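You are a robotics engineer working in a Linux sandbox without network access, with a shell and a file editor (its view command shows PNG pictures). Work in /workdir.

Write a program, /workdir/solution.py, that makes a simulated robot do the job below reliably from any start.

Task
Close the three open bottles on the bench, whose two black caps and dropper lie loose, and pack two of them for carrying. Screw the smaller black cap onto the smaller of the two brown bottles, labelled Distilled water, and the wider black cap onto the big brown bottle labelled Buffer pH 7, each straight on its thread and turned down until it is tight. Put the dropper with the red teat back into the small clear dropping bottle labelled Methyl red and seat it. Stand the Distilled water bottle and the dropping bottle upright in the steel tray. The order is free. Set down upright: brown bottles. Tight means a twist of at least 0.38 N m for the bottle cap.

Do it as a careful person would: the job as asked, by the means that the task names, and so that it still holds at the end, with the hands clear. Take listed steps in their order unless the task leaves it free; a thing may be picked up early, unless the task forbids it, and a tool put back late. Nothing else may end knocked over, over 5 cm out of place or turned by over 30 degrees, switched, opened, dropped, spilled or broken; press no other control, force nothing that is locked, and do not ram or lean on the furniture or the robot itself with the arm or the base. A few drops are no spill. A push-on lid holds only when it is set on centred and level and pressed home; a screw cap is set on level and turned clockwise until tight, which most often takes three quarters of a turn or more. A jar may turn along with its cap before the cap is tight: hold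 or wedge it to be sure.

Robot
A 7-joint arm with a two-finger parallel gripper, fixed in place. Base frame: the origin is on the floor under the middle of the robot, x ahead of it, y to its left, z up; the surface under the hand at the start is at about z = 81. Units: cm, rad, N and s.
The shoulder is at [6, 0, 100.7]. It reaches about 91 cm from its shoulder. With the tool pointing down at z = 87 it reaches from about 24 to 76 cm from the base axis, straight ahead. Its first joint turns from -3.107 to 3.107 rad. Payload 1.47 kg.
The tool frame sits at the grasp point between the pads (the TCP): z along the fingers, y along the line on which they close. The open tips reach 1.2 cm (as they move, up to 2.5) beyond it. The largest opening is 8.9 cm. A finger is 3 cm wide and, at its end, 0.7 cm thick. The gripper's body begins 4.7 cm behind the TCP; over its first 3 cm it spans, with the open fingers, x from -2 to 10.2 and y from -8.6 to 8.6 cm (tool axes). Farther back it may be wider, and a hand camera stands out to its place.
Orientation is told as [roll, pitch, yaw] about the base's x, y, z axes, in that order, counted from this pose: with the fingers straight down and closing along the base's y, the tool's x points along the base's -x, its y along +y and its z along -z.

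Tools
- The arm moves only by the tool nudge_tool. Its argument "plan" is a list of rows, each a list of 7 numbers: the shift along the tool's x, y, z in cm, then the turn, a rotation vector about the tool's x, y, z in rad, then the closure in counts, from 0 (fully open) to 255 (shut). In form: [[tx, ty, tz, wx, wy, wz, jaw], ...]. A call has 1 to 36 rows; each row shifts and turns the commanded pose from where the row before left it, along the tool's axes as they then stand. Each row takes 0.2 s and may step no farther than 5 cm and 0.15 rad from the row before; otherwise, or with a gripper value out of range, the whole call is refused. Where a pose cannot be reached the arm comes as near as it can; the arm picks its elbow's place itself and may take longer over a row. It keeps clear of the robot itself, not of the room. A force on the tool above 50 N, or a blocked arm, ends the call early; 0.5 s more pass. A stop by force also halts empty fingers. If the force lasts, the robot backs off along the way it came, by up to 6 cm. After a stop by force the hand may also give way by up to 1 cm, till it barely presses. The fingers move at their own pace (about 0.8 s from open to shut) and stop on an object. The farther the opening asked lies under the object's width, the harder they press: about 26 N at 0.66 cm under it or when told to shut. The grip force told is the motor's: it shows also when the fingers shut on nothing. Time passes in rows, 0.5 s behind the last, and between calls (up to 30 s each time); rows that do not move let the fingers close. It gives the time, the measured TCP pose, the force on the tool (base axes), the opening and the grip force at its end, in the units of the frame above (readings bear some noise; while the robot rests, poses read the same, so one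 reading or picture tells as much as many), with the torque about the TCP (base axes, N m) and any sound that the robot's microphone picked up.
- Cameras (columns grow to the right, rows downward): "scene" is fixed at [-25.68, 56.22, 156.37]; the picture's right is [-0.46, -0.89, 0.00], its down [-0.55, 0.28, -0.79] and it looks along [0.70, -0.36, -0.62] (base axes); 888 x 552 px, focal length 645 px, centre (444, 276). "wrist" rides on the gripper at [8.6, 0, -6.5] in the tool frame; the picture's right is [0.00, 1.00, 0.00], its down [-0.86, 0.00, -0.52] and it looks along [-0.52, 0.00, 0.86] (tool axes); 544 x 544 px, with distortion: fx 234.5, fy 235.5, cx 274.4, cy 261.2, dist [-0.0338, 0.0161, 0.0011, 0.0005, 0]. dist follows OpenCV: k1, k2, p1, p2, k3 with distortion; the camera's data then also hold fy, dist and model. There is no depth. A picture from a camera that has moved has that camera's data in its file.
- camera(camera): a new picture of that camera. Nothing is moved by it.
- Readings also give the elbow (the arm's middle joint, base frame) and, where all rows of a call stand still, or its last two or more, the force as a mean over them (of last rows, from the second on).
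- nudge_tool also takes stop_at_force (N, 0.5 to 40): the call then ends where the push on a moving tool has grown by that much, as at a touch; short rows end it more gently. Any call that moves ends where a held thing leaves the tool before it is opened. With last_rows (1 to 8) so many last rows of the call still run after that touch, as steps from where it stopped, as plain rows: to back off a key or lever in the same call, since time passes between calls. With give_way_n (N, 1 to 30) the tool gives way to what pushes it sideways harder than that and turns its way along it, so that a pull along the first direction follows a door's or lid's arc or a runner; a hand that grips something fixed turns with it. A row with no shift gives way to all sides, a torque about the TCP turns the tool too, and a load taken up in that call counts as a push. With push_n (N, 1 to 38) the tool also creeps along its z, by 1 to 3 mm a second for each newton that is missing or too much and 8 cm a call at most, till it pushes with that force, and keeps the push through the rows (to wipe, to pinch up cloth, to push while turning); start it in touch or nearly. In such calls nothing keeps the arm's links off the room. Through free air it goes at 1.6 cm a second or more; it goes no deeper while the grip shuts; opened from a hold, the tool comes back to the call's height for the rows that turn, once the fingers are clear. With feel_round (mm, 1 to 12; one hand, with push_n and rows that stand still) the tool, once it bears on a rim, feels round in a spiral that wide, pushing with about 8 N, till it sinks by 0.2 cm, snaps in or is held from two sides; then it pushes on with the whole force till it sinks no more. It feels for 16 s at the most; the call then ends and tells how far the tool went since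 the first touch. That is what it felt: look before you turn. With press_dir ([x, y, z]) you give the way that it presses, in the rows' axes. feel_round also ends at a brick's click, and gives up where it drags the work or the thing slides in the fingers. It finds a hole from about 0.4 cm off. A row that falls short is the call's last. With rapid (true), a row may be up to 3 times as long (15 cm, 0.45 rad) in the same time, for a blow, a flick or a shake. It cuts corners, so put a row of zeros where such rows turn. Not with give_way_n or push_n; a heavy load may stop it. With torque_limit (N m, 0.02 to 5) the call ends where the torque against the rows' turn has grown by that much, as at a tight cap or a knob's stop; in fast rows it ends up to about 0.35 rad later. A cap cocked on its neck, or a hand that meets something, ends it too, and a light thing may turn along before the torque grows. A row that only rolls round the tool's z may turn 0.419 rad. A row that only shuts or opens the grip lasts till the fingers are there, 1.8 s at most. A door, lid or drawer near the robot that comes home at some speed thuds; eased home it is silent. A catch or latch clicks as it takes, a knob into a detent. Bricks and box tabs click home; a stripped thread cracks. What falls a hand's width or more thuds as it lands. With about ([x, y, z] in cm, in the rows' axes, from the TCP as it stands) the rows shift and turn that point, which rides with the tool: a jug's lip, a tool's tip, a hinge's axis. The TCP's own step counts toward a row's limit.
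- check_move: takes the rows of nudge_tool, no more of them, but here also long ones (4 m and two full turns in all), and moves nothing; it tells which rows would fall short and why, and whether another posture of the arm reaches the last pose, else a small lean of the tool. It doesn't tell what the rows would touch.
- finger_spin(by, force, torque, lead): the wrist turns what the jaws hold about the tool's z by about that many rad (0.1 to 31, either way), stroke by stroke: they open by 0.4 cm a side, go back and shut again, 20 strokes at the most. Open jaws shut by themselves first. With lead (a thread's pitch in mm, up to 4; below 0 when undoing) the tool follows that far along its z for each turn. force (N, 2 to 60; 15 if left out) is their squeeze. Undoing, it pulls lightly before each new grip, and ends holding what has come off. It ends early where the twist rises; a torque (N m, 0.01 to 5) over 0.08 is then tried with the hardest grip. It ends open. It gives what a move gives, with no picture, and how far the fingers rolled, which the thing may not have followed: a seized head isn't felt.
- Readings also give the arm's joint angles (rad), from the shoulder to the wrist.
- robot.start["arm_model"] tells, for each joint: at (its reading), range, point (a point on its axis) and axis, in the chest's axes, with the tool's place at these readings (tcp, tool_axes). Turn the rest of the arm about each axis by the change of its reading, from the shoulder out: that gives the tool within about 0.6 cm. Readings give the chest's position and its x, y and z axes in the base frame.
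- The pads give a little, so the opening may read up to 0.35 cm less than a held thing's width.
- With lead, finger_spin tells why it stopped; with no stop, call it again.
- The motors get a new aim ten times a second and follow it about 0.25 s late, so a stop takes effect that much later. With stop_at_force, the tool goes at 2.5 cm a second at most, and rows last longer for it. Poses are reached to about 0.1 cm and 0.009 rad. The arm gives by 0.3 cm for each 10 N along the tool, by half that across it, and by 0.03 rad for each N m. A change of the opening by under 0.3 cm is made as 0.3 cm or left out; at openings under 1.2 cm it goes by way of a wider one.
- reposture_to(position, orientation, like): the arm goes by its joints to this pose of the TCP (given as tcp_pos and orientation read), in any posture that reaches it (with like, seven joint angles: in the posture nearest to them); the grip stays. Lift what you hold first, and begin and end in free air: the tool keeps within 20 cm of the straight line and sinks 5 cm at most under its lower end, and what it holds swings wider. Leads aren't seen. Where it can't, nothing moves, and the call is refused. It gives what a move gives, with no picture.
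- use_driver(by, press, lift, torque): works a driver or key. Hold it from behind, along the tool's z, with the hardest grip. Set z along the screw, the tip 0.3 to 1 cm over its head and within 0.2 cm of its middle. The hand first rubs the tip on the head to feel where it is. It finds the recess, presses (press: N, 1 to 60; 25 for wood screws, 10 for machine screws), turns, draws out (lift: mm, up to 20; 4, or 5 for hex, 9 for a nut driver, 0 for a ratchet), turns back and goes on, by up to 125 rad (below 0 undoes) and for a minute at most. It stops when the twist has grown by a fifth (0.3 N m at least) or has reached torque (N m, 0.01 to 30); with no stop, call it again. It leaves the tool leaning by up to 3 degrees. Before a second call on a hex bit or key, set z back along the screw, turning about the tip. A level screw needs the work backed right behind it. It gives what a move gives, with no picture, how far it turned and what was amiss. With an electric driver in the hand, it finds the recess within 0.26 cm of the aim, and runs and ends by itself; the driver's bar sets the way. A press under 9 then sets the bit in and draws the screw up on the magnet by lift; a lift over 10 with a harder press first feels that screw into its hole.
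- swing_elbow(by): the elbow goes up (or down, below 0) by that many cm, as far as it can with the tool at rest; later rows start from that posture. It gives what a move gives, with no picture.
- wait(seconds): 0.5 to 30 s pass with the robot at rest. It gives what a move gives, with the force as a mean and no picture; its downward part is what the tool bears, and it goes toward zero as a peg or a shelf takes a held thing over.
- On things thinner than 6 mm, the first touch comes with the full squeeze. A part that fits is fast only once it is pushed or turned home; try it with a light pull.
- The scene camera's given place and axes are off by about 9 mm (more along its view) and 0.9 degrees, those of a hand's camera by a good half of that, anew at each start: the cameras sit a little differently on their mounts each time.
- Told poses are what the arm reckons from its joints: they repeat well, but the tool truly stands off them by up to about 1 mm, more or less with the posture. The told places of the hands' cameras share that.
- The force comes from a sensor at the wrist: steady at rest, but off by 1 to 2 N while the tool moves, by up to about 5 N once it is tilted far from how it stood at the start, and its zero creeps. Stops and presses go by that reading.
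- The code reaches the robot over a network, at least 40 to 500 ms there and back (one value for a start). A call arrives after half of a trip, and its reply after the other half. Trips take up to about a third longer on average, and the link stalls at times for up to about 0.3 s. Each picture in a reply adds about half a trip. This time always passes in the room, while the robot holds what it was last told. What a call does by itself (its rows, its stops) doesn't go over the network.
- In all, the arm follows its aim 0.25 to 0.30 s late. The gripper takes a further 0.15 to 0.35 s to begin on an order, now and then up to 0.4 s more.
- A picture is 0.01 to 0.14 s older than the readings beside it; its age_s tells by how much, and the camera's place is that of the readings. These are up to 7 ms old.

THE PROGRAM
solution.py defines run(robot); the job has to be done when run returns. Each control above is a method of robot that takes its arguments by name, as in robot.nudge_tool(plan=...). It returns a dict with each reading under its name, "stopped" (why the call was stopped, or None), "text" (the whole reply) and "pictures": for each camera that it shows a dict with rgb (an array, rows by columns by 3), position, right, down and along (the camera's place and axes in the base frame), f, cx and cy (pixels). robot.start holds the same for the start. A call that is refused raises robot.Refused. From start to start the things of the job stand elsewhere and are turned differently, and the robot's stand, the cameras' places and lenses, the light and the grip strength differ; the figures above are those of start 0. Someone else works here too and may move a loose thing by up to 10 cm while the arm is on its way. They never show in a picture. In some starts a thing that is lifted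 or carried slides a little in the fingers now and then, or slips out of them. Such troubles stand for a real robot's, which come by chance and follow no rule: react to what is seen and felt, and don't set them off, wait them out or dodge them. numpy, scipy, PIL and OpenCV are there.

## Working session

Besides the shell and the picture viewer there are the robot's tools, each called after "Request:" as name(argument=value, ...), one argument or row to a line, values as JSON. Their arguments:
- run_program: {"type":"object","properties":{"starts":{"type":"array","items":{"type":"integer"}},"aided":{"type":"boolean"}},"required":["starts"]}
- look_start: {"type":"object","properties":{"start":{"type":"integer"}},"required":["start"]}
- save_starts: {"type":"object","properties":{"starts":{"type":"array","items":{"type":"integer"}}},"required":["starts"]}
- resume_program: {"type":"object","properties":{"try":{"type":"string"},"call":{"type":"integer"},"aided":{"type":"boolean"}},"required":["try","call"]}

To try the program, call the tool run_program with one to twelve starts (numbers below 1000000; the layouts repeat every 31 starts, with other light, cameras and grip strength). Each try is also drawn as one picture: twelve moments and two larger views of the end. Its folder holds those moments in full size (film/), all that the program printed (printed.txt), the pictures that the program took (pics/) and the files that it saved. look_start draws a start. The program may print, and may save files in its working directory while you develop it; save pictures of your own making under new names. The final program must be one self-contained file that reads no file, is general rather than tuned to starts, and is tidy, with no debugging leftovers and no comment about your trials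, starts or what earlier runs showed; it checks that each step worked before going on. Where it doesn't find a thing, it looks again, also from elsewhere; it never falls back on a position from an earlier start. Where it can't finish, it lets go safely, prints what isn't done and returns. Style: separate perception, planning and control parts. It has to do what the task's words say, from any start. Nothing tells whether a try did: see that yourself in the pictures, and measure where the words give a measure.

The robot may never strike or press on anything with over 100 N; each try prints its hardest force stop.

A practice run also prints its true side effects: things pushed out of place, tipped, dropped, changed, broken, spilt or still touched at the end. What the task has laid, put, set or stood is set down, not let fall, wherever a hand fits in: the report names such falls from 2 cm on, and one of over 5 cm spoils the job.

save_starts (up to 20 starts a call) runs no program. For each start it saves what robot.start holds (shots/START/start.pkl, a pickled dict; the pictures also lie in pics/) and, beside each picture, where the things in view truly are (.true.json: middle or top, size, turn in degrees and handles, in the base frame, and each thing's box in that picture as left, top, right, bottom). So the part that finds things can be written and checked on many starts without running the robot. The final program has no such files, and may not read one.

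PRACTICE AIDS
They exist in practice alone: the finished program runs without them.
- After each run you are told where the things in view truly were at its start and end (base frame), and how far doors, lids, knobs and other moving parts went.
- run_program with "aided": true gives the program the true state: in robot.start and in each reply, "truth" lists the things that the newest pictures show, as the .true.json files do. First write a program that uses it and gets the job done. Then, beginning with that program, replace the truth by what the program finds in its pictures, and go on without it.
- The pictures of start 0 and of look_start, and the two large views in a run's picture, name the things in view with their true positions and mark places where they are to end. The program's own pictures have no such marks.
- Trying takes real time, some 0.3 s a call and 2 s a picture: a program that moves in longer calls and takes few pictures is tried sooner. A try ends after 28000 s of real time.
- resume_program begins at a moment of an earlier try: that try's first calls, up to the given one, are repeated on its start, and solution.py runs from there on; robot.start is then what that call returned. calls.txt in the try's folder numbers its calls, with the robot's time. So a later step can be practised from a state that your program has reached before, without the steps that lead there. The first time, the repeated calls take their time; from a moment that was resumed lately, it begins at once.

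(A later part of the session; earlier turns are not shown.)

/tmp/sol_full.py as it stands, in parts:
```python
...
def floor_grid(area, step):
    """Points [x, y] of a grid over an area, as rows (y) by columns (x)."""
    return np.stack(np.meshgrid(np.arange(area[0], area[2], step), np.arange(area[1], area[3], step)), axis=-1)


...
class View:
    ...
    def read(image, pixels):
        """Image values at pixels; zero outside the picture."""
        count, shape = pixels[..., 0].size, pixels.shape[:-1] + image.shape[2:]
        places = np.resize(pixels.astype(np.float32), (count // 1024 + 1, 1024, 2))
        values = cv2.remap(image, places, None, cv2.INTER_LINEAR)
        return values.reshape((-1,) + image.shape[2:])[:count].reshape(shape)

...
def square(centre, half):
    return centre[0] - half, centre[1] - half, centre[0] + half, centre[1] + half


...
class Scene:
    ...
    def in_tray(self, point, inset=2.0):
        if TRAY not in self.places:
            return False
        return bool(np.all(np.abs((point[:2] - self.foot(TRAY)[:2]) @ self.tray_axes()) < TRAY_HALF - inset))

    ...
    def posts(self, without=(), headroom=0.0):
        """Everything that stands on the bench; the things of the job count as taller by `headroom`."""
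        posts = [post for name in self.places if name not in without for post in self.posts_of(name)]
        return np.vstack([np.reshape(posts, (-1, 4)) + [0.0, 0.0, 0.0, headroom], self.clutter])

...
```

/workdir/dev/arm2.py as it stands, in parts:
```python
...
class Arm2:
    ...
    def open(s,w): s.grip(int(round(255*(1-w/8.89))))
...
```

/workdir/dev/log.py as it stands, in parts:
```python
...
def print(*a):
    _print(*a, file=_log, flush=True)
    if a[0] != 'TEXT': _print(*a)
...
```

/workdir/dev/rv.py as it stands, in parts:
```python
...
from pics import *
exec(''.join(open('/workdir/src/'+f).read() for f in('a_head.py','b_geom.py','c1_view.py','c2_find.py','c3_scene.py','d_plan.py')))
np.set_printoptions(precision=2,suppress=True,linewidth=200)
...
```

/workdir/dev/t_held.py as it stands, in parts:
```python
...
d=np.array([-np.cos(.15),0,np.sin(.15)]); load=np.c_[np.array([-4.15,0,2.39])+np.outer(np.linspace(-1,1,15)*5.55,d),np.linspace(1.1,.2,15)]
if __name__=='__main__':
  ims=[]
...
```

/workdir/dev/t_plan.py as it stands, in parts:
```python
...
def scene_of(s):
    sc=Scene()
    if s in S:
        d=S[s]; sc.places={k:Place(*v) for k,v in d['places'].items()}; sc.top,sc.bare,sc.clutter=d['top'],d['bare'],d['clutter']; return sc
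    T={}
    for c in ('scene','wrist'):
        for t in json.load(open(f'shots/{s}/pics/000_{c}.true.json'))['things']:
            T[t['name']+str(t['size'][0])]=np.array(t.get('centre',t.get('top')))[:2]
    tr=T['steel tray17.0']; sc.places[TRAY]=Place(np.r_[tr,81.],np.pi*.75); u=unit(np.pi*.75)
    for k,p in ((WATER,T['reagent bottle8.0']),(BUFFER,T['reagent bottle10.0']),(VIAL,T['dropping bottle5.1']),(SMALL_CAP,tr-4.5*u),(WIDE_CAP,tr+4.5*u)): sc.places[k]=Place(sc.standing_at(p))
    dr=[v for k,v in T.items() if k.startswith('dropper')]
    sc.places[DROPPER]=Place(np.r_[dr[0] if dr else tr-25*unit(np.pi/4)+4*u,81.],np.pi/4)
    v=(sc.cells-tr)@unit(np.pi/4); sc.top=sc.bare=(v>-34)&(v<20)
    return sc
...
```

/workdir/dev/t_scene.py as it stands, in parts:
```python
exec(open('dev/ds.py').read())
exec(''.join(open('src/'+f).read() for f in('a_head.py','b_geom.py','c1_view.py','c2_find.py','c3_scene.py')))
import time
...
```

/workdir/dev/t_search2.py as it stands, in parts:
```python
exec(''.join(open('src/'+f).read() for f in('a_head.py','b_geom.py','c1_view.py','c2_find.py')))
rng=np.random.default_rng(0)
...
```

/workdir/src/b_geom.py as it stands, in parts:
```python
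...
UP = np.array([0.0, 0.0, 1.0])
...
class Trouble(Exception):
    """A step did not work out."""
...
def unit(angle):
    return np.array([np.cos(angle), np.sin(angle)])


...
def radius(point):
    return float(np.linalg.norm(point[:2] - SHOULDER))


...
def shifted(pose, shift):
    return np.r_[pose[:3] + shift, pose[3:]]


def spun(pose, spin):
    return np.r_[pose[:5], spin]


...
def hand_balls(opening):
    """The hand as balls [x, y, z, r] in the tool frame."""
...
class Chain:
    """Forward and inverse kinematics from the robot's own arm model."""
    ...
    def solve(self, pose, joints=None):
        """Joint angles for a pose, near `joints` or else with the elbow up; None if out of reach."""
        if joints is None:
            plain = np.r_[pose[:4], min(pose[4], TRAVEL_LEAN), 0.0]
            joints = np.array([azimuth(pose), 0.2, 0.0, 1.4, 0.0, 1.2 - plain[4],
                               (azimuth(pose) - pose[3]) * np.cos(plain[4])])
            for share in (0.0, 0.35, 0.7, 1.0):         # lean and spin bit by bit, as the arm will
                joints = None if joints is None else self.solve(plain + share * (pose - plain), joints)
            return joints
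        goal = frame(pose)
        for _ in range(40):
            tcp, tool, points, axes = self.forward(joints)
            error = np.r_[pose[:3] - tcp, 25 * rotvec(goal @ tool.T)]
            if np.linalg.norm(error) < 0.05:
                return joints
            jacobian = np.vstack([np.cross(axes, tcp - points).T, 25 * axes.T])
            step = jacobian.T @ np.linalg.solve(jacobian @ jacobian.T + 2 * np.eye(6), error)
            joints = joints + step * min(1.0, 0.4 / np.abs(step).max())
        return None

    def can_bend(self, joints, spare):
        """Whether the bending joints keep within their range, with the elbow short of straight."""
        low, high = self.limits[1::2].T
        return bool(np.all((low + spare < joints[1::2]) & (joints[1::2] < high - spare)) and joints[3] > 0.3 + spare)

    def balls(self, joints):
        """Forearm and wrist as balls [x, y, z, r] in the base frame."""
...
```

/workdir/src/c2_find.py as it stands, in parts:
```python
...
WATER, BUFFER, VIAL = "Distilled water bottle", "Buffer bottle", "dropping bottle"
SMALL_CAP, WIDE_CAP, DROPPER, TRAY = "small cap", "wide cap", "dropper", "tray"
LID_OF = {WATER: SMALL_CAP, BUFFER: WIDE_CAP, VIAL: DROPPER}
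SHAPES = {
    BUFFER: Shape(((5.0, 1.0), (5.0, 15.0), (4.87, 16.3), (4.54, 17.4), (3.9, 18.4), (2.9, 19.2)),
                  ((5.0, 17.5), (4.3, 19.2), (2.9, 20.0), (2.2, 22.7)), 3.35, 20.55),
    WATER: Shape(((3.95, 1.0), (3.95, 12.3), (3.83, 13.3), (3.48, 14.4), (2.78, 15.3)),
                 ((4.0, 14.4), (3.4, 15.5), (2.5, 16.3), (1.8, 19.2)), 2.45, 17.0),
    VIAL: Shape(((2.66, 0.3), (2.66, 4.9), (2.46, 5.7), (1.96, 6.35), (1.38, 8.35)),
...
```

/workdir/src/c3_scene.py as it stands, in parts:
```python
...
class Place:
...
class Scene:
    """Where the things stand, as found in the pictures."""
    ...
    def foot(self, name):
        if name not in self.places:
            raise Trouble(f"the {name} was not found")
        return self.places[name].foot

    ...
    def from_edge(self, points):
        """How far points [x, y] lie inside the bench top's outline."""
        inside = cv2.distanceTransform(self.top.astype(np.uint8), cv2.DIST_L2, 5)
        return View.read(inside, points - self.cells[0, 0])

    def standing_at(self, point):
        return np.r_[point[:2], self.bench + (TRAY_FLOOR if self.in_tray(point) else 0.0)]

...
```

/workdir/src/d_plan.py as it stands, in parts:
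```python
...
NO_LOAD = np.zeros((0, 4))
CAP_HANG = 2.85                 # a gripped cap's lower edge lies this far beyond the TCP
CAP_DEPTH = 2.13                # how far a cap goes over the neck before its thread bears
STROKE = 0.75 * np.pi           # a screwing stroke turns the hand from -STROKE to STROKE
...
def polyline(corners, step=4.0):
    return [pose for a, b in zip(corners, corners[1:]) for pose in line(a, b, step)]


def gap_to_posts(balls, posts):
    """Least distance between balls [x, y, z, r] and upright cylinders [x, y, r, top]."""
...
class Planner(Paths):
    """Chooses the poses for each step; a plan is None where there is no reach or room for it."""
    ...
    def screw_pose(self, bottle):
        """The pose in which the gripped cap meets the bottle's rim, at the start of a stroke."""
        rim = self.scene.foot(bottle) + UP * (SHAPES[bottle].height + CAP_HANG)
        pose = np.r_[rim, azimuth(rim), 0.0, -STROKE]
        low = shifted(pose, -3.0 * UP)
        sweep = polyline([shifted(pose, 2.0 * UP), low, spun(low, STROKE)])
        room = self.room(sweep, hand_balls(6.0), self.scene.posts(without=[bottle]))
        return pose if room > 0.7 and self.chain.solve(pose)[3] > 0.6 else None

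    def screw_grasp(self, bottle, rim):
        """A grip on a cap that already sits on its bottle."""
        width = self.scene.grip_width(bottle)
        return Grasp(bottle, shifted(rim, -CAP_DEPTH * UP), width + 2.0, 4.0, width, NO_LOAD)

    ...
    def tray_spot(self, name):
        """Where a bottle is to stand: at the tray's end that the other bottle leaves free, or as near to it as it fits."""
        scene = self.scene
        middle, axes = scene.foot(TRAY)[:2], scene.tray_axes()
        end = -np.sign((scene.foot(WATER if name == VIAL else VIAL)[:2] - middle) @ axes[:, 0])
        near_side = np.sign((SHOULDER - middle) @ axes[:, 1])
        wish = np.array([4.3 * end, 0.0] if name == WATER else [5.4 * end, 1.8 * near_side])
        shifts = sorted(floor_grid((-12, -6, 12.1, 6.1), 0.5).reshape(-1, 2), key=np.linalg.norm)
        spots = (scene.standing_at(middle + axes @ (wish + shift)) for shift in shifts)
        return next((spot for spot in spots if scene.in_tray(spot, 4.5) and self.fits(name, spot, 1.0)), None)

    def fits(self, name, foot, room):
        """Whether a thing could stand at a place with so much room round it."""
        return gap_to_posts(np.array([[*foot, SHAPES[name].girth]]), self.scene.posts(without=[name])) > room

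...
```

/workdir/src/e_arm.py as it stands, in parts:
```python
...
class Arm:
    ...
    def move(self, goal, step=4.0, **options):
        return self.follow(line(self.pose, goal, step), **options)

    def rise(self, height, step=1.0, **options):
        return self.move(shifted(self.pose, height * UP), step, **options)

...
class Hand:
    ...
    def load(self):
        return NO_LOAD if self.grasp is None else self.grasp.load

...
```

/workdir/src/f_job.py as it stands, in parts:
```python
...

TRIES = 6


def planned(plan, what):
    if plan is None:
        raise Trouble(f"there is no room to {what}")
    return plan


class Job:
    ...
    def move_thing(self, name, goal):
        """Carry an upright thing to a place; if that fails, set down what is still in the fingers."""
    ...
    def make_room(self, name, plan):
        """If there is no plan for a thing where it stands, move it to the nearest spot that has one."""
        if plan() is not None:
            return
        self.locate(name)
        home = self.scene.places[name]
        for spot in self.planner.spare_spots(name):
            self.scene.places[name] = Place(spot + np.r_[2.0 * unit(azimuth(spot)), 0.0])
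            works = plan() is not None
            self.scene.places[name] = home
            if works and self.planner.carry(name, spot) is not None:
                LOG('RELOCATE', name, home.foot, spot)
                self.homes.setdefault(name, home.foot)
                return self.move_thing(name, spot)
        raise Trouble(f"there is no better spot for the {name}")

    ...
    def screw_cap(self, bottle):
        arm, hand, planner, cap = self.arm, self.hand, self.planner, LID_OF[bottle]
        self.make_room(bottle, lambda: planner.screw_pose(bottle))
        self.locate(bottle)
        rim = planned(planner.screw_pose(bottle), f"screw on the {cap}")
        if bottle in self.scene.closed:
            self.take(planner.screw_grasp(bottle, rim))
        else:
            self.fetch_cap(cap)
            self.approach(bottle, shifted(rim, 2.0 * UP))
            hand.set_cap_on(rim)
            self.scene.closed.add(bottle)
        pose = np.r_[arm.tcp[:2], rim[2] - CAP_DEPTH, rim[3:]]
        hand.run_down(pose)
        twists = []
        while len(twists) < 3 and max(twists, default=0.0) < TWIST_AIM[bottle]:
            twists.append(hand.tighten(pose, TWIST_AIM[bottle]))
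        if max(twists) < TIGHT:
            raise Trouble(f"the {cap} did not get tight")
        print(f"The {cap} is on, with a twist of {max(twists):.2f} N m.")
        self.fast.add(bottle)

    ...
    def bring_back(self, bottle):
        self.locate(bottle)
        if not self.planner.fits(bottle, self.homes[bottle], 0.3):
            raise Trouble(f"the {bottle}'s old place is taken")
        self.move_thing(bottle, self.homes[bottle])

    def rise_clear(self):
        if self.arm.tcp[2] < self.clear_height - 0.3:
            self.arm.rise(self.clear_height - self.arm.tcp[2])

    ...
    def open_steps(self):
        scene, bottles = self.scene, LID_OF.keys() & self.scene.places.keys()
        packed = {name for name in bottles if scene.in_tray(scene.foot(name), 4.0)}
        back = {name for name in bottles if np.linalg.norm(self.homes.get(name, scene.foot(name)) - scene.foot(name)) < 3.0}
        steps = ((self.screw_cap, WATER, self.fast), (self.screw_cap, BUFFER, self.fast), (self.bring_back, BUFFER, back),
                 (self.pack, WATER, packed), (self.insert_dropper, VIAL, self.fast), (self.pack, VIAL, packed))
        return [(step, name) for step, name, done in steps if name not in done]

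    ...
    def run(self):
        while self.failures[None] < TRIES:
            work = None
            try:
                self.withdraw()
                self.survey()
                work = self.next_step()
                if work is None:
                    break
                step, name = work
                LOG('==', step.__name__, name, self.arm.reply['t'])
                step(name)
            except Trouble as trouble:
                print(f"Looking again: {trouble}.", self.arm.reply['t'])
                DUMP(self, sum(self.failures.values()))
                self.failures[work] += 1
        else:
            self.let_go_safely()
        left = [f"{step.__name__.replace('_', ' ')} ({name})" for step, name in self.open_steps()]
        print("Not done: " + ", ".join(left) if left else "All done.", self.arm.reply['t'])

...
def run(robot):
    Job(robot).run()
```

```bash
cd /workdir && python - <<'E'
p='src/d_plan.py'; s=open(p).read()
old=s[s.index("        low = shifted(pose, -3.0 * UP)\n"):s.index("    def screw_grasp")]
new='''        high, low = shifted(pose, CAP_HOVER * UP), shifted(pose, -3.0 * UP)
        sweep = [high] + polyline([high, low, spun(low, STROKE)])
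        room = self.room(sweep, hand_balls(6.0), self.scene.posts(without=[bottle]))
        return pose if room > 0.7 and self.chain.solve(high)[3] > 0.55 else None

'''
s=s.replace(old,new)
s=s.replace('''CAP_DEPTH = 2.13 ''','''CAP_HOVER = 2.0                 # a cap is brought to this height over the neck
CAP_DEPTH = 2.13 ''')
s=s.replace("width + 2.0, 4.0, width, NO_LOAD)","width + 2.0, CAP_DEPTH + CAP_HOVER, width, NO_LOAD)")
open(p,'w').write(s)
p='src/f_job.py'; s=open(p).read()
s=s.replace("shifted(rim, 2.0 * UP)","shifted(rim, CAP_HOVER * UP)")
open(p,'w').write(s)
E
python - <<'E'
import pickle
S=pickle.load(open('/workdir/dev/scenes.pkl','rb')); print(sorted(S)); 
for s in list(S)[:3]: print({k:(v[0].round(1),round(v[1],2)) for k,v in S[s]['places'].items()}, len(S[s]['clutter']))
E
nproc; free -g | head -2
```

```text
[0, 1, 2, 3, 4, 5, 6, 7, 8, 9, 10, 11, 13, 14, 15]
{'tray': (array([53.8, 48. , 81. ]), 2.36), 'Buffer bottle': (array([27.7, 48.1, 81. ]), 0.0), 'Distilled water bottle': (array([47.6, 12.3, 81. ]), 0.0), 'dropping bottle': (array([74., 37., 81.]), 0.0), 'small cap': (array([56.6, 45.3, 81.4]), 0.0), 'wide cap': (array([50.3, 51.7, 81.4]), 0.0), 'dropper': (array([34.3, 34.3, 81. ]), 0.79)} 631
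{'tray': (array([46.6, 41.1, 81. ]), 2.36), 'Buffer bottle': (array([14.9, 42.5, 81. ]), 0.0), 'Distilled water bottle': (array([63. , 10.8, 81. ]), 0.0), 'dropping bottle': (array([37.6, 28.1, 81. ]), 0.0), 'small cap': (array([49.5, 38.3, 81.4]), 0.0), 'wide cap': (array([43.1, 44.6, 81.4]), 0.0), 'dropper': (array([27.3, 27.4, 81. ]), 0.79)} 656
{'tray': (array([43.1, 44.4, 81. ]), 2.36), 'Buffer bottle': (array([23. , 53.5, 81. ]), 0.0), 'Distilled water bottle': (array([41.8,  9.5, 81. ]), 0.0), 'dropping bottle': (array([60.2, 13. , 81. ]), 0.0), 'small cap': (array([45.9, 41.7, 81.4]), 0.0), 'wide cap': (array([39.6, 48. , 81.4]), 0.0), 'dropper': (array([23.7, 30.7, 81. ]), 0.79)} 602
2
               total        used        free      shared  buff/cache   available
Mem:               3           0           3           0           0           3
```

```bash
cd /workdir && cat > dev/dry.py <<'E'
"""Kinematic dry run of the job on perturbed layouts (no physics, no pictures)."""
import pickle,json,time,sys,copy,traceback,builtins
exec(''.join(open('/workdir/src/'+f).read() for f in('a_head.py','b_geom.py','c1_view.py','c2_find.py','c3_scene.py','d_plan.py','e_arm.py','f_job.py')))
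np.set_printoptions(precision=1,suppress=True,linewidth=170)
S=pickle.load(open('/workdir/dev/scenes.pkl','rb'))
EV=[]
def LOG(*a):
    if a[0] in('RELOCATE','UNWIND'): EV.append(a[0]+(' '+a[1][:4] if a[0]=='RELOCATE' else ''))
def DUMP(job,n):
    EV.append(' < '.join(f.name for f in traceback.extract_tb(sys.exc_info()[2])[::-1][:4]))
def TRUTH(*a): pass
def print(*a): EV.append(str(a[0]))
def fit_held_dropper(views,load): return load
def truth_of(s):
    T={}
    for c in ('scene','wrist'):
        for t in json.load(open(f'/workdir/shots/{s}/pics/000_{c}.true.json'))['things']:
            T[t['name']+str(t['size'][0])]=np.array(t.get('centre',t.get('top')))[:2]
    return T
def make_scene(s,rng,mode):
    T=truth_of(s); tr=T['steel tray17.0']; sc=Scene()
    d=S[s] if s in S else S[list(S)[s%len(S)]]
    off=tr-d['places'][TRAY][0][:2]; M=np.float32([[1,0,round(off[0])],[0,1,round(off[1])]])
    sc.top,sc.bare=(cv2.warpAffine(d[k].astype(np.uint8),M,d[k].shape[::-1])>0 for k in('top','bare'))
    sc.clutter=d['clutter']+np.r_[off,0,0]
    sc.places={k:Place(v[0]+np.r_[off,0],v[1]) for k,v in d['places'].items()}
    if mode=='mix':
        for k,n in ((WATER,'reagent bottle8.0'),(BUFFER,'reagent bottle10.0'),(VIAL,'dropping bottle5.1')): del sc.places[k]
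    pl=Planner(None,sc)
    for k,n in ((WATER,'reagent bottle8.0'),(BUFFER,'reagent bottle10.0'),(VIAL,'dropping bottle5.1')):
        if mode=='mix':
            while True:
                U=truth_of(rng.integers(31)); p=sc.standing_at(U[n]-U['steel tray17.0']+tr+rng.normal(0,2,2))
                if pl.fits(k,p,1.0) and sc.from_edge(p[None,:2])[0]>SHAPES[k].girth and radius(p)<76: break
            sc.places[k]=Place(p)
        else: sc.places[k]=Place(sc.standing_at(T[n]))
    moved=''
    if mode=='move':
        k=[WATER,BUFFER,VIAL,DROPPER,SMALL_CAP,WIDE_CAP][rng.integers(6)]
        for _ in range(200):
            p=sc.standing_at(sc.foot(k)[:2]+rng.uniform(3,10)*unit(rng.uniform(0,6.3)))
            if k==DROPPER:
                h=sc.places[k].heading+rng.uniform(-.6,.6); balls=np.array([[*(p[:2]+t*unit(h)),p[2],1.1] for t in(-4.5,0,4.5)])
                ok=gap_to_posts(balls,sc.posts(without=[k]))>1 and sc.from_edge(balls[:,:2]).min()>1
            else: h=0; ok=pl.fits(k,p,1.0) and sc.from_edge(p[None,:2])[0]>SHAPES[k].girth
            if ok: sc.places[k]=Place(p,h); moved=f'{k} -> {p[:2]} r{radius(p):.0f}'; break
    return sc,moved
class DryArm(Arm):
    def __init__(self,chain):
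        self.chain=chain; self.q=chain.home.copy(); self.pose=None; self.w=8.89; self.reply={'t':0}
    tcp=property(lambda s:s.pose[:3]); joints=property(lambda s:s.q); opening=property(lambda s:s.w)
    def follow(self,poses,**o):
        for p in poses:
            q=self.chain.solve(p,self.q)
            if q is None or not self.chain.can_bend(q,0): EV.append('reach'); return 'out of reach'
            self.q,self.pose=q,p.copy()
    def reposture(self,pose,j): self.pose,self.q=pose.copy(),j
    def raise_elbow(self):
        q=self.chain.solve(self.pose); self.q=self.q if q is None else q
    def set_opening(self,w): self.w=w; return w
class DryHand(Hand):
    def take(self,g): self.arm.move(g.pose); self.grasp=g; self.arm.w=g.width
    def let_go(self,play=None): self.arm.w=self.grasp.opening; self.grasp=None
    def put_back(self):
        g=self.grasp; self.arm.move(g.pose); self.let_go(); self.arm.rise(g.rise); self.job.scene.places[g.name]=self.job.first[g.name]
    def carry(self,poses):
        if self.arm.follow(polyline([self.arm.pose]+poses,2.0)): raise Trouble('carry out of reach')
        r=self.grasp.rise; self.let_go(); self.arm.rise(r)
    def set_cap_on(self,rim): self.arm.move(shifted(rim,-CAP_DEPTH*UP))
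    def run_down(self,pose): self.arm.move(spun(pose,STROKE))
    def tighten(self,pose,aim): self.arm.move(spun(pose,0.0)); return .6
    def seat_dropper(self,seat): return not self.arm.move(seat)
class DryJob(Job):
    def __init__(self,s,sc):
        self.scene=sc; self.chain=Chain(pickle.load(open(f'/workdir/shots/{s}/start.pkl','rb'))); self.arm=DryArm(self.chain)
        self.planner,self.hand=Planner(self.chain,sc),DryHand(self.arm); self.hand.job=self; self.first=dict(sc.places)
        self.calibrated=True; self.failures=Counter(); self.fast=set(); self.homes={}; self.clear_height=0.0
        sc.survey=lambda v,l:None; sc.measure=lambda n,v:sc.places[n] if v else None; sc.vial_below=lambda v:True
    def view(self): return 1
if __name__=='__main__':
    mode=sys.argv[1]
    for n in range(int(sys.argv[2]),int(sys.argv[3])):
        EV.clear(); t=time.time(); s=n%31; sc,moved=make_scene(s,np.random.default_rng(n),mode)
        where=' '.join(f'{k[:3]}{sc.foot(k)[:2]}r{radius(sc.foot(k)):.0f}' for k in LID_OF)
        try: DryJob(s,sc).run()
        except Exception: EV.append('CRASH '+traceback.format_exc()[-400:])
        ev=[e for e in EV if 'is on, with' not in e]
        if ev!=['All done.']: builtins.print(n,moved or where,dict(Counter(ev)),'%.0fs'%(time.time()-t),flush=True)
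E
time python dev/dry.py plain 0 31
```

```text
0 Dis[49.4  4.8]r44 Buf[25.7 57.9]r61 dro[65.5 16.4]r62 {'CRASH sc).run()\n         ~~~~~~~~~~~~~~~~^^\n  File "<string>", line 1592, in run\n  File "<string>", line 1567, in withdraw\n  File "<string>", line 1554, in rise_clear\n  File "/workdir/dev/dry.py", line 51, in <lambda>\n    tcp=property(lambda s:s.pose[:3]); joints=property(lambda s:s.q); opening=property(lambda s:s.w)\n                          ~~~~~~^^^^\nTypeError: \'NoneType\' object is not subscriptable\n': 1} 0s
1 Dis[49.1 12.9]r45 Buf[18.7 62.3]r64 dro[33.2 36.6]r46 {'CRASH sc).run()\n         ~~~~~~~~~~~~~~~~^^\n  File "<string>", line 1592, in run\n  File "<string>", line 1567, in withdraw\n  File "<string>", line 1554, in rise_clear\n  File "/workdir/dev/dry.py", line 51, in <lambda>\n    tcp=property(lambda s:s.pose[:3]); joints=property(lambda s:s.q); opening=property(lambda s:s.w)\n                          ~~~~~~^^^^\nTypeError: \'NoneType\' object is not subscriptable\n': 1} 0s
2 Dis[37.3 40. ]r51 Buf[19.7 73.5]r75 dro[55.1 28.7]r57 {'CRASH sc).run()\n         ~~~~~~~~~~~~~~~~^^\n  File "<string>", line 1592, in run\n  File "<string>", line 1567, in withdraw\n  File "<string>", line 1554, in rise_clear\n  File "/workdir/dev/dry.py", line 51, in <lambda>\n    tcp=property(lambda s:s.pose[:3]); joints=property(lambda s:s.q); opening=property(lambda s:s.w)\n                          ~~~~~~^^^^\nTypeError: \'NoneType\' object is not subscriptable\n': 1} 0s
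3 Dis[47.7 12.3]r43 Buf[27.6 48.2]r53 dro[73.9 36.9]r77 {'CRASH sc).run()\n         ~~~~~~~~~~~~~~~~^^\n  File "<string>", line 1592, in run\n  File "<string>", line 1567, in withdraw\n  File "<string>", line 1554, in rise_clear\n  File "/workdir/dev/dry.py", line 51, in <lambda>\n    tcp=property(lambda s:s.pose[:3]); joints=property(lambda s:s.q); opening=property(lambda s:s.w)\n                          ~~~~~~^^^^\nTypeError: \'NoneType\' object is not subscriptable\n': 1} 0s
4 Dis[41.2 20.4]r41 Buf[15.8 69.7]r70 dro[63.8 49.8]r76 {'CRASH sc).run()\n         ~~~~~~~~~~~~~~~~^^\n  File "<string>", line 1592, in run\n  File "<string>", line 1567, in withdraw\n  File "<string>", line 1554, in rise_clear\n  File "/workdir/dev/dry.py", line 51, in <lambda>\n    tcp=property(lambda s:s.pose[:3]); joints=property(lambda s:s.q); opening=property(lambda s:s.w)\n                          ~~~~~~^^^^\nTypeError: \'NoneType\' object is not subscriptable\n': 1} 0s
5 Dis[33.8 21.7]r35 Buf[12.4 61.1]r61 dro[46.9  5.5]r41 {'CRASH sc).run()\n         ~~~~~~~~~~~~~~~~^^\n  File "<string>", line 1592, in run\n  File "<string>", line 1567, in withdraw\n  File "<string>", line 1554, in rise_clear\n  File "/workdir/dev/dry.py", line 51, in <lambda>\n    tcp=property(lambda s:s.pose[:3]); joints=property(lambda s:s.q); opening=property(lambda s:s.w)\n                          ~~~~~~^^^^\nTypeError: \'NoneType\' object is not subscriptable\n': 1} 0s
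6 Dis[39.9 18. ]r38 Buf[14.4 45. ]r46 dro[63.6  0.3]r58 {'CRASH sc).run()\n         ~~~~~~~~~~~~~~~~^^\n  File "<string>", line 1592, in run\n  File "<string>", line 1567, in withdraw\n  File "<string>", line 1554, in rise_clear\n  File "/workdir/dev/dry.py", line 51, in <lambda>\n    tcp=property(lambda s:s.pose[:3]); joints=property(lambda s:s.q); opening=property(lambda s:s.w)\n                          ~~~~~~^^^^\nTypeError: \'NoneType\' object is not subscriptable\n': 1} 0s
7 Dis[52.5  9.8]r48 Buf[18.6 51.2]r53 dro[30.8 19.9]r32 {'CRASH sc).run()\n         ~~~~~~~~~~~~~~~~^^\n  File "<string>", line 1592, in run\n  File "<string>", line 1567, in withdraw\n  File "<string>", line 1554, in rise_clear\n  File "/workdir/dev/dry.py", line 51, in <lambda>\n    tcp=property(lambda s:s.pose[:3]); joints=property(lambda s:s.q); opening=property(lambda s:s.w)\n                          ~~~~~~^^^^\nTypeError: \'NoneType\' object is not subscriptable\n': 1} 0s
8 Dis[42.  17.6]r40 Buf[11.6 51. ]r51 dro[32.  27.4]r38 {'CRASH sc).run()\n         ~~~~~~~~~~~~~~~~^^\n  File "<string>", line 1592, in run\n  File "<string>", line 1567, in withdraw\n  File "<string>", line 1554, in rise_clear\n  File "/workdir/dev/dry.py", line 51, in <lambda>\n    tcp=property(lambda s:s.pose[:3]); joints=property(lambda s:s.q); opening=property(lambda s:s.w)\n                          ~~~~~~^^^^\nTypeError: \'NoneType\' object is not subscriptable\n': 1} 0s
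9 Dis[63.2 10.6]r58 Buf[14.8 42.4]r43 dro[37.5 27.9]r42 {'CRASH sc).run()\n         ~~~~~~~~~~~~~~~~^^\n  File "<string>", line 1592, in run\n  File "<string>", line 1567, in withdraw\n  File "<string>", line 1554, in rise_clear\n  File "/workdir/dev/dry.py", line 51, in <lambda>\n    tcp=property(lambda s:s.pose[:3]); joints=property(lambda s:s.q); opening=property(lambda s:s.w)\n                          ~~~~~~^^^^\nTypeError: \'NoneType\' object is not subscriptable\n': 1} 0s
10 Dis[41.8  9.6]r37 Buf[22.9 53.6]r56 dro[60.2 13. ]r56 {'CRASH sc).run()\n         ~~~~~~~~~~~~~~~~^^\n  File "<string>", line 1592, in run\n  File "<string>", line 1567, in withdraw\n  File "<string>", line 1554, in rise_clear\n  File "/workdir/dev/dry.py", line 51, in <lambda>\n    tcp=property(lambda s:s.pose[:3]); joints=property(lambda s:s.q); opening=property(lambda s:s.w)\n                          ~~~~~~^^^^\nTypeError: \'NoneType\' object is not subscriptable\n': 1} 0s
11 Dis[37.1 17.2]r36 Buf[23.4 63.6]r66 dro[32.6 28.8]r39 {'CRASH sc).run()\n         ~~~~~~~~~~~~~~~~^^\n  File "<string>", line 1592, in run\n  File "<string>", line 1567, in withdraw\n  File "<string>", line 1554, in rise_clear\n  File "/workdir/dev/dry.py", line 51, in <lambda>\n    tcp=property(lambda s:s.pose[:3]); joints=property(lambda s:s.q); opening=property(lambda s:s.w)\n                          ~~~~~~^^^^\nTypeError: \'NoneType\' object is not subscriptable\n': 1} 0s
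12 Dis[31.4 28.1]r38 Buf[ 8.6 45.9]r46 dro[53.1 25.2]r53 {'CRASH sc).run()\n         ~~~~~~~~~~~~~~~~^^\n  File "<string>", line 1592, in run\n  File "<string>", line 1567, in withdraw\n  File "<string>", line 1554, in rise_clear\n  File "/workdir/dev/dry.py", line 51, in <lambda>\n    tcp=property(lambda s:s.pose[:3]); joints=property(lambda s:s.q); opening=property(lambda s:s.w)\n                          ~~~~~~^^^^\nTypeError: \'NoneType\' object is not subscriptable\n': 1} 0s
13 Dis[26.7 20.7]r29 Buf[10.8 57.5]r58 dro[62.4 34.4]r66 {'CRASH sc).run()\n         ~~~~~~~~~~~~~~~~^^\n  File "<string>", line 1592, in run\n  File "<string>", line 1567, in withdraw\n  File "<string>", line 1554, in rise_clear\n  File "/workdir/dev/dry.py", line 51, in <lambda>\n    tcp=property(lambda s:s.pose[:3]); joints=property(lambda s:s.q); opening=property(lambda s:s.w)\n                          ~~~~~~^^^^\nTypeError: \'NoneType\' object is not subscriptable\n': 1} 0s
14 Dis[24.5 25.1]r31 Buf[11.6 66.8]r67 dro[62.9 36.8]r68 {'CRASH sc).run()\n         ~~~~~~~~~~~~~~~~^^\n  File "<string>", line 1592, in run\n  File "<string>", line 1567, in withdraw\n  File "<string>", line 1554, in rise_clear\n  File "/workdir/dev/dry.py", line 51, in <lambda>\n    tcp=property(lambda s:s.pose[:3]); joints=property(lambda s:s.q); opening=property(lambda s:s.w)\n                          ~~~~~~^^^^\nTypeError: \'NoneType\' object is not subscriptable\n': 1} 0s
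15 Dis[47.7 16.1]r45 Buf[11.2 48.9]r49 dro[55.4 -0.7]r49 {'CRASH sc).run()\n         ~~~~~~~~~~~~~~~~^^\n  File "<string>", line 1592, in run\n  File "<string>", line 1567, in withdraw\n  File "<string>", line 1554, in rise_clear\n  File "/workdir/dev/dry.py", line 51, in <lambda>\n    tcp=property(lambda s:s.pose[:3]); joints=property(lambda s:s.q); opening=property(lambda s:s.w)\n                          ~~~~~~^^^^\nTypeError: \'NoneType\' object is not subscriptable\n': 1} 0s
16 Dis[49.8 11.7]r45 Buf[21.6 60.7]r63 dro[59.5 18. ]r56 {'CRASH sc).run()\n         ~~~~~~~~~~~~~~~~^^\n  File "<string>", line 1592, in run\n  File "<string>", line 1567, in withdraw\n  File "<string>", line 1554, in rise_clear\n  File "/workdir/dev/dry.py", line 51, in <lambda>\n    tcp=property(lambda s:s.pose[:3]); joints=property(lambda s:s.q); opening=property(lambda s:s.w)\n                          ~~~~~~^^^^\nTypeError: \'NoneType\' object is not subscriptable\n': 1} 0s
17 Dis[40.1 15.6]r37 Buf[15.5 53.2]r54 dro[51.7 21.3]r50 {'CRASH sc).run()\n         ~~~~~~~~~~~~~~~~^^\n  File "<string>", line 1592, in run\n  File "<string>", line 1567, in withdraw\n  File "<string>", line 1554, in rise_clear\n  File "/workdir/dev/dry.py", line 51, in <lambda>\n    tcp=property(lambda s:s.pose[:3]); joints=property(lambda s:s.q); opening=property(lambda s:s.w)\n                          ~~~~~~^^^^\nTypeError: \'NoneType\' object is not subscriptable\n': 1} 0s
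18 Dis[41.8  5.6]r36 Buf[ 7.1 40.5]r41 dro[34.8 13.6]r32 {'CRASH sc).run()\n         ~~~~~~~~~~~~~~~~^^\n  File "<string>", line 1592, in run\n  File "<string>", line 1567, in withdraw\n  File "<string>", line 1554, in rise_clear\n  File "/workdir/dev/dry.py", line 51, in <lambda>\n    tcp=property(lambda s:s.pose[:3]); joints=property(lambda s:s.q); opening=property(lambda s:s.w)\n                          ~~~~~~^^^^\nTypeError: \'NoneType\' object is not subscriptable\n': 1} 0s
19 Dis[51.7 29.4]r54 Buf[ 6.3 59.5]r60 dro[31.2 19.5]r32 {'CRASH sc).run()\n         ~~~~~~~~~~~~~~~~^^\n  File "<string>", line 1592, in run\n  File "<string>", line 1567, in withdraw\n  File "<string>", line 1554, in rise_clear\n  File "/workdir/dev/dry.py", line 51, in <lambda>\n    tcp=property(lambda s:s.pose[:3]); joints=property(lambda s:s.q); opening=property(lambda s:s.w)\n                          ~~~~~~^^^^\nTypeError: \'NoneType\' object is not subscriptable\n': 1} 0s
20 Dis[34.7 29.6]r41 Buf[19.  52.7]r54 dro[56.6 19.1]r54 {'CRASH sc).run()\n         ~~~~~~~~~~~~~~~~^^\n  File "<string>", line 1592, in run\n  File "<string>", line 1567, in withdraw\n  File "<string>", line 1554, in rise_clear\n  File "/workdir/dev/dry.py", line 51, in <lambda>\n    tcp=property(lambda s:s.pose[:3]); joints=property(lambda s:s.q); opening=property(lambda s:s.w)\n                          ~~~~~~^^^^\nTypeError: \'NoneType\' object is not subscriptable\n': 1} 0s
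21 Dis[30.3 43.5]r50 Buf[12.7 57.4]r58 dro[43.8 15.4]r41 {'CRASH sc).run()\n         ~~~~~~~~~~~~~~~~^^\n  File "<string>", line 1592, in run\n  File "<string>", line 1567, in withdraw\n  File "<string>", line 1554, in rise_clear\n  File "/workdir/dev/dry.py", line 51, in <lambda>\n    tcp=property(lambda s:s.pose[:3]); joints=property(lambda s:s.q); opening=property(lambda s:s.w)\n                          ~~~~~~^^^^\nTypeError: \'NoneType\' object is not subscriptable\n': 1} 0s
22 Dis[39.2 15.4]r37 Buf[ 4.2 42.9]r43 dro[45.7 21.7]r45 {'CRASH sc).run()\n         ~~~~~~~~~~~~~~~~^^\n  File "<string>", line 1592, in run\n  File "<string>", line 1567, in withdraw\n  File "<string>", line 1554, in rise_clear\n  File "/workdir/dev/dry.py", line 51, in <lambda>\n    tcp=property(lambda s:s.pose[:3]); joints=property(lambda s:s.q); opening=property(lambda s:s.w)\n                          ~~~~~~^^^^\nTypeError: \'NoneType\' object is not subscriptable\n': 1} 0s
23 Dis[46.5 33.3]r52 Buf[31.3 64.6]r69 dro[69.4 44. ]r77 {'CRASH sc).run()\n         ~~~~~~~~~~~~~~~~^^\n  File "<string>", line 1592, in run\n  File "<string>", line 1567, in withdraw\n  File "<string>", line 1554, in rise_clear\n  File "/workdir/dev/dry.py", line 51, in <lambda>\n    tcp=property(lambda s:s.pose[:3]); joints=property(lambda s:s.q); opening=property(lambda s:s.w)\n                          ~~~~~~^^^^\nTypeError: \'NoneType\' object is not subscriptable\n': 1} 0s
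24 Dis[49.5 22.9]r49 Buf[14.9 63.3]r64 dro[37.6 23.8]r40 {'CRASH sc).run()\n         ~~~~~~~~~~~~~~~~^^\n  File "<string>", line 1592, in run\n  File "<string>", line 1567, in withdraw\n  File "<string>", line 1554, in rise_clear\n  File "/workdir/dev/dry.py", line 51, in <lambda>\n    tcp=property(lambda s:s.pose[:3]); joints=property(lambda s:s.q); opening=property(lambda s:s.w)\n                          ~~~~~~^^^^\nTypeError: \'NoneType\' object is not subscriptable\n': 1} 0s
25 Dis[42.5 33.4]r49 Buf[15.3 54.5]r55 dro[52.9 29. ]r55 {'CRASH sc).run()\n         ~~~~~~~~~~~~~~~~^^\n  File "<string>", line 1592, in run\n  File "<string>", line 1567, in withdraw\n  File "<string>", line 1554, in rise_clear\n  File "/workdir/dev/dry.py", line 51, in <lambda>\n    tcp=property(lambda s:s.pose[:3]); joints=property(lambda s:s.q); opening=property(lambda s:s.w)\n                          ~~~~~~^^^^\nTypeError: \'NoneType\' object is not subscriptable\n': 1} 0s
26 Dis[34.6 30.3]r42 Buf[13.1 57.9]r58 dro[46.2  6.7]r41 {'CRASH sc).run()\n         ~~~~~~~~~~~~~~~~^^\n  File "<string>", line 1592, in run\n  File "<string>", line 1567, in withdraw\n  File "<string>", line 1554, in rise_clear\n  File "/workdir/dev/dry.py", line 51, in <lambda>\n    tcp=property(lambda s:s.pose[:3]); joints=property(lambda s:s.q); opening=property(lambda s:s.w)\n                          ~~~~~~^^^^\nTypeError: \'NoneType\' object is not subscriptable\n': 1} 0s
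27 Dis[41.7 19.7]r41 Buf[20.6 46.8]r49 dro[71.1 34.5]r74 {'CRASH sc).run()\n         ~~~~~~~~~~~~~~~~^^\n  File "<string>", line 1592, in run\n  File "<string>", line 1567, in withdraw\n  File "<string>", line 1554, in rise_clear\n  File "/workdir/dev/dry.py", line 51, in <lambda>\n    tcp=property(lambda s:s.pose[:3]); joints=property(lambda s:s.q); opening=property(lambda s:s.w)\n                          ~~~~~~^^^^\nTypeError: \'NoneType\' object is not subscriptable\n': 1} 0s
28 Dis[44.1  5.9]r39 Buf[ 2.6 44.9]r45 dro[58.8  2.3]r53 {'CRASH sc).run()\n         ~~~~~~~~~~~~~~~~^^\n  File "<string>", line 1592, in run\n  File "<string>", line 1567, in withdraw\n  File "<string>", line 1554, in rise_clear\n  File "/workdir/dev/dry.py", line 51, in <lambda>\n    tcp=property(lambda s:s.pose[:3]); joints=property(lambda s:s.q); opening=property(lambda s:s.w)\n                          ~~~~~~^^^^\nTypeError: \'NoneType\' object is not subscriptable\n': 1} 0s
29 Dis[27.9 30.5]r38 Buf[ 2.2 45.9]r46 dro[55.9  8.5]r51 {'CRASH sc).run()\n         ~~~~~~~~~~~~~~~~^^\n  File "<string>", line 1592, in run\n  File "<string>", line 1567, in withdraw\n  File "<string>", line 1554, in rise_clear\n  File "/workdir/dev/dry.py", line 51, in <lambda>\n    tcp=property(lambda s:s.pose[:3]); joints=property(lambda s:s.q); opening=property(lambda s:s.w)\n                          ~~~~~~^^^^\nTypeError: \'NoneType\' object is not subscriptable\n': 1} 0s
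30 Dis[50.5 13.3]r46 Buf[ 7.3 60.7]r61 dro[37.7 39.4]r51 {'CRASH sc).run()\n         ~~~~~~~~~~~~~~~~^^\n  File "<string>", line 1592, in run\n  File "<string>", line 1567, in withdraw\n  File "<string>", line 1554, in rise_clear\n  File "/workdir/dev/dry.py", line 51, in <lambda>\n    tcp=property(lambda s:s.pose[:3]); joints=property(lambda s:s.q); opening=property(lambda s:s.w)\n                          ~~~~~~^^^^\nTypeError: \'NoneType\' object is not subscriptable\n': 1} 0s
real	0m0.693s
user	0m0.791s
sys	0m0.072s
```

```bash
cd /workdir && sed -i 's/tcp=property(lambda s:s.pose\[:3\])/tcp=property(lambda s:s.chain.tcp if s.pose is None else s.pose[:3])/' dev/dry.py && export OMP_NUM_THREADS=1 && python dev/dry.py plain 0 2 | cut -c1-500 && time python dev/dry.py plain 2 31 | cut -c1-300 | head -20
```

```text
1 Dis[49.1 12.9]r45 Buf[18.7 62.3]r64 dro[33.2 36.6]r46 {'RELOCATE Buff': 1, 'All done.': 1} 7s
2 Dis[37.3 40. ]r51 Buf[19.7 73.5]r75 dro[55.1 28.7]r57 {'RELOCATE Buff': 1, 'All done.': 1} 9s
4 Dis[41.2 20.4]r41 Buf[15.8 69.7]r70 dro[63.8 49.8]r76 {'RELOCATE Buff': 1, 'All done.': 1} 7s
11 Dis[37.1 17.2]r36 Buf[23.4 63.6]r66 dro[32.6 28.8]r39 {'RELOCATE Buff': 1, 'All done.': 1} 7s
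14 Dis[24.5 25.1]r31 Buf[11.6 66.8]r67 dro[62.9 36.8]r68 {'RELOCATE Buff': 1, 'All done.': 1} 7s
23 Dis[46.5 33.3]r52 Buf[31.3 64.6]r69 dro[69.4 44. ]r77 {'RELOCATE Buff': 1, 'All done.': 1} 6s
24 Dis[49.5 22.9]r49 Buf[14.9 63.3]r64 dro[37.6 23.8]r40 {'RELOCATE Buff': 1, "Looking again: the Buffer bottle's old place is taken.": 6, 'bring_back < run': 6, 'Not done: bring back (Buffer bottle)': 1} 8s
real	2m46.926s
user	2m46.767s
sys	0m0.108s
```

```bash
cd /workdir && python - <<'E'
p='src/d_plan.py'; s=open(p).read()
old=s[s.index("        shifts = sorted(floor_grid((-12, -6, 12.1, 6.1)"):s.index("    def fits(")]
new='''        spots = self.spots_round(name, middle + axes @ wish, 12.0, 1.0)
        return next((spot for spot in spots if scene.in_tray(spot, 4.5)), None)

    def spots_round(self, name, point, reach, room):
        """Places near a point where a thing fits, nearest first."""
        shifts = sorted(floor_grid(square((0, 0), reach), 0.5).reshape(-1, 2), key=np.linalg.norm)
        spots = (self.scene.standing_at(point[:2] + shift) for shift in shifts if np.linalg.norm(shift) <= reach)
        return (spot for spot in spots if self.fits(name, spot, room))

'''
s=s.replace(old,new)
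open(p,'w').write(s)
p='src/f_job.py'; s=open(p).read()
old=s[s.index("        if not self.planner.fits(bottle, self.homes[bottle], 0.3):"):s.index("    def rise_clear")]
new='''        spots = self.planner.spots_round(bottle, self.homes[bottle], NEAR_HOME - 1.0, 0.4)
        self.move_thing(bottle, planned(next(spots, None), f"stand the {bottle} back in its place"))

'''
s=s.replace(old,new)
s=s.replace('''        back = {name for name in bottles if np.linalg.norm(self.homes.get(name, scene.foot(name)) - scene.foot(name)) < 3.0}
''','''        feet = {name: scene.foot(name) for name in bottles}
        back = {name for name, foot in feet.items() if np.linalg.norm(self.homes.get(name, foot) - foot) < NEAR_HOME}
''')
s=s.replace('''        scene, bottles = self.scene, LID_OF.keys() & self.scene.places.keys()
        packed = {name for name in bottles if scene.in_tray(scene.foot(name), 4.0)}
        feet = {name: scene.foot(name) for name in bottles}
''','''        feet = {name: self.scene.foot(name) for name in LID_OF.keys() & self.scene.places.keys()}
        packed = {name for name, foot in feet.items() if self.scene.in_tray(foot, 4.0)}
''')
s=s.replace("TRIES = 6\n","TRIES = 6\nNEAR_HOME = 4.0                 # a bottle this near to where it stood is in its place\n")
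open(p,'w').write(s)
E
export OMP_NUM_THREADS=1; python dev/dry.py plain 24 25 | cut -c1-300; (python dev/dry.py move 100 190 > /tmp/dry_move.txt 2>&1 &) ; timeout 560 python dev/dry.py mix 300 390 > /tmp/dry_mix.txt 2>&1; grep -v "{'RELOCATE Buff': 1, 'All done.': 1}" /tmp/dry_move.txt /tmp/dry_mix.txt | cut -c1-420
```

```text
24 Dis[49.5 22.9]r49 Buf[14.9 63.3]r64 dro[37.6 23.8]r40 {'RELOCATE Buff': 1, 'All done.': 1} 7s
/tmp/dry_move.txt:100 small cap -> [52.7 44.8] r65 {'Looking again: there is no room to take the small cap.': 6, 'planned < fetch_cap < screw_cap < run': 6, 'Not done: screw cap (Distilled water bottle), pack (Distilled water bottle)': 1} 10s
/tmp/dry_move.txt:101 Buffer bottle -> [18.1 44.2] r46 {'Looking again: there is no room to take the dropper.': 6, 'planned < insert_dropper < run': 6, 'Not done: insert dropper (dropping bottle), pack (dropping bottle)': 1} 7s
/tmp/dry_move.txt:104 small cap -> [43.2 51.5] r64 {'Looking again: there is no room to take the small cap.': 6, 'planned < fetch_cap < screw_cap < run': 12, 'RELOCATE Buff': 1, 'Looking again: there is no room to take the wide cap.': 6, 'Not done: screw cap (Distilled water bottle), screw cap (Buffer bottle), bring back (Buffer bottle), pack (Distilled water bottle)': 1} 17s
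/tmp/dry_move.txt:122 wide cap -> [37.2 45.2] r55 {'Looking again: there is no room to take the small cap.': 6, 'planned < fetch_cap < screw_cap < run': 12, 'Looking again: there is no room to take the wide cap.': 6, 'Not done: screw cap (Distilled water bottle), screw cap (Buffer bottle), pack (Distilled water bottle)': 1} 15s
/tmp/dry_move.txt:124 wide cap -> [50.9 47.9] r66 {'Looking again: there is no room to take the wide cap.': 6, 'planned < fetch_cap < screw_cap < run': 6, 'Not done: screw cap (Buffer bottle)': 1} 15s
/tmp/dry_move.txt:132 wide cap -> [48.1 58.4] r72 {'Looking again: there is no room to take the wide cap.': 6, 'planned < fetch_cap < screw_cap < run': 6, 'Not done: screw cap (Buffer bottle)': 1} 9s
/tmp/dry_move.txt:136 wide cap -> [42.2 57.5] r68 {'Looking again: there is no room to take the wide cap.': 6, 'planned < fetch_cap < screw_cap < run': 6, 'Looking again: there is no room to stand the dropping bottle in the tray.': 6, 'planned < pack < run': 6, 'Not done: screw cap (Buffer bottle), pack (dropping bottle)': 1} 24s
/tmp/dry_move.txt:143 wide cap -> [37.6 53. ] r62 {'Looking again: there is no room to take the wide cap.': 6, 'planned < fetch_cap < screw_cap < run': 6, 'Looking again: there is no room to stand the dropping bottle in the tray.': 6, 'planned < pack < run': 6, 'Not done: screw cap (Buffer bottle), pack (dropping bottle)': 1} 24s
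/tmp/dry_move.txt:151 small cap -> [53.9 45.8] r66 {'Looking again: there is no room to take the small cap.': 6, 'planned < fetch_cap < screw_cap < run': 6, 'Not done: screw cap (Distilled water bottle), pack (Distilled water bottle)': 1} 10s
/tmp/dry_move.txt:152 small cap -> [49.9 34.6] r56 {'Looking again: there is no room to take the small cap.': 6, 'planned < fetch_cap < screw_cap < run': 6, 'Not done: screw cap (Distilled water bottle), pack (Distilled water bottle)': 1} 8s
/tmp/dry_move.txt:153 small cap -> [45.5 44.8] r60 {'Looking again: there is no room to take the small cap.': 6, 'planned < fetch_cap < screw_cap < run': 6, 'Not done: screw cap (Distilled water bottle), pack (Distilled water bottle)': 1} 9s
/tmp/dry_move.txt:156 wide cap -> [45.7 60.6] r72 {'RELOCATE Buff': 1, 'Looking again: there is no room to take the wide cap.': 6, 'planned < fetch_cap < screw_cap < run': 6, 'Not done: screw cap (Buffer bottle), bring back (Buffer bottle)': 1} 12s
/tmp/dry_move.txt:159 wide cap -> [48.2 58.6] r72 {'RELOCATE Buff': 1, 'Looking again: there is no room to take the wide cap.': 6, 'planned < fetch_cap < screw_cap < run': 6, 'Not done: screw cap (Buffer bottle), bring back (Buffer bottle)': 1} 18s
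/tmp/dry_move.txt:166 wide cap -> [38.5 51.1] r61 {'RELOCATE Buff': 1, 'Looking again: there is no room to take the wide cap.': 6, 'planned < fetch_cap < screw_cap < run': 6, 'Not done: screw cap (Buffer bottle), bring back (Buffer bottle)': 1} 11s
/tmp/dry_move.txt:167 small cap -> [42.2 47.9] r60 {'Looking again: there is no room to take the small cap.': 6, 'planned < fetch_cap < screw_cap < run': 6, 'Not done: screw cap (Distilled water bottle), pack (Distilled water bottle)': 1} 9s
/tmp/dry_mix.txt:313 Dis[72.6 16.9]r69 Buf[33.9 59.5]r66 dro[42.1 28.3]r46 {'RELOCATE Dist': 1, 'RELOCATE Buff': 1, 'All done.': 1} 7s
/tmp/dry_mix.txt:335 Dis[42.5 18.4]r41 Buf[30. 63.]r67 dro[34.  32.5]r43 {'RELOCATE Buff': 1, 'Looking again: there is no room to take the dropper.': 6, 'planned < insert_dropper < run': 6, 'Not done: insert dropper (dropping bottle), pack (dropping bottle)': 1} 9s
/tmp/dry_mix.txt:355 Dis[30.4 23.3]r34 Buf[12.7 61. ]r61 dro[21.7 29.1]r33 {'Looking again: there is no room to take the dropper.': 6, 'planned < insert_dropper < run': 6, 'Not done: insert dropper (dropping bottle), pack (dropping bottle)': 1} 8s
```

```bash
cd /workdir && grep -l "MOVED\|no longer" runs/0[3-4]*/log.txt | while read f; do echo $f $(grep -c "MOVED" $f) $(grep "MOVED\|Looking again.*no longer" $f | sort | uniq -c | head -4 | cut -c1-90 | tr '\n' ';'); done; python - <<'E'
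import glob,re,numpy as np
for f in sorted(glob.glob('/workdir/runs/04[0268]*/log.txt')):
    seen={}; out=[]; step=''
    for l in open(f):
        if l.startswith('=='): step=l.strip()[3:30]
        m=re.match(r'found (.*?) \[\s*([-\d.]+)\s+([-\d.]+)',l)
        if m:
            n=m[1]; p=np.array([float(m[2]),float(m[3])])
            if n=='dropper' and float(l.split()[-1])<.55: continue
            if n in seen and np.linalg.norm(seen[n]-p)>1.5 and not (step.startswith(('pack','bring')) and n[:6] in step) and not ('Buffer' in step and 'Buffer' in n): out.append(f'{n} {seen[n]}->{p} in {step}')
            seen[n]=p
    if out: print(f[14:26],out[:3])
E
```

```text
runs/042_start345/log.txt 0 1 Looking again: the dropping bottle is no longer where it was. 978.6;
042_start345 ['dropping bottle [63.68 49.75]->[61.8 44.2] in insert_dropper dropping bot']
042_start355 ['dropping bottle [62.92 36.83]->[57.88 39.18] in insert_dropper dropping bot']
```

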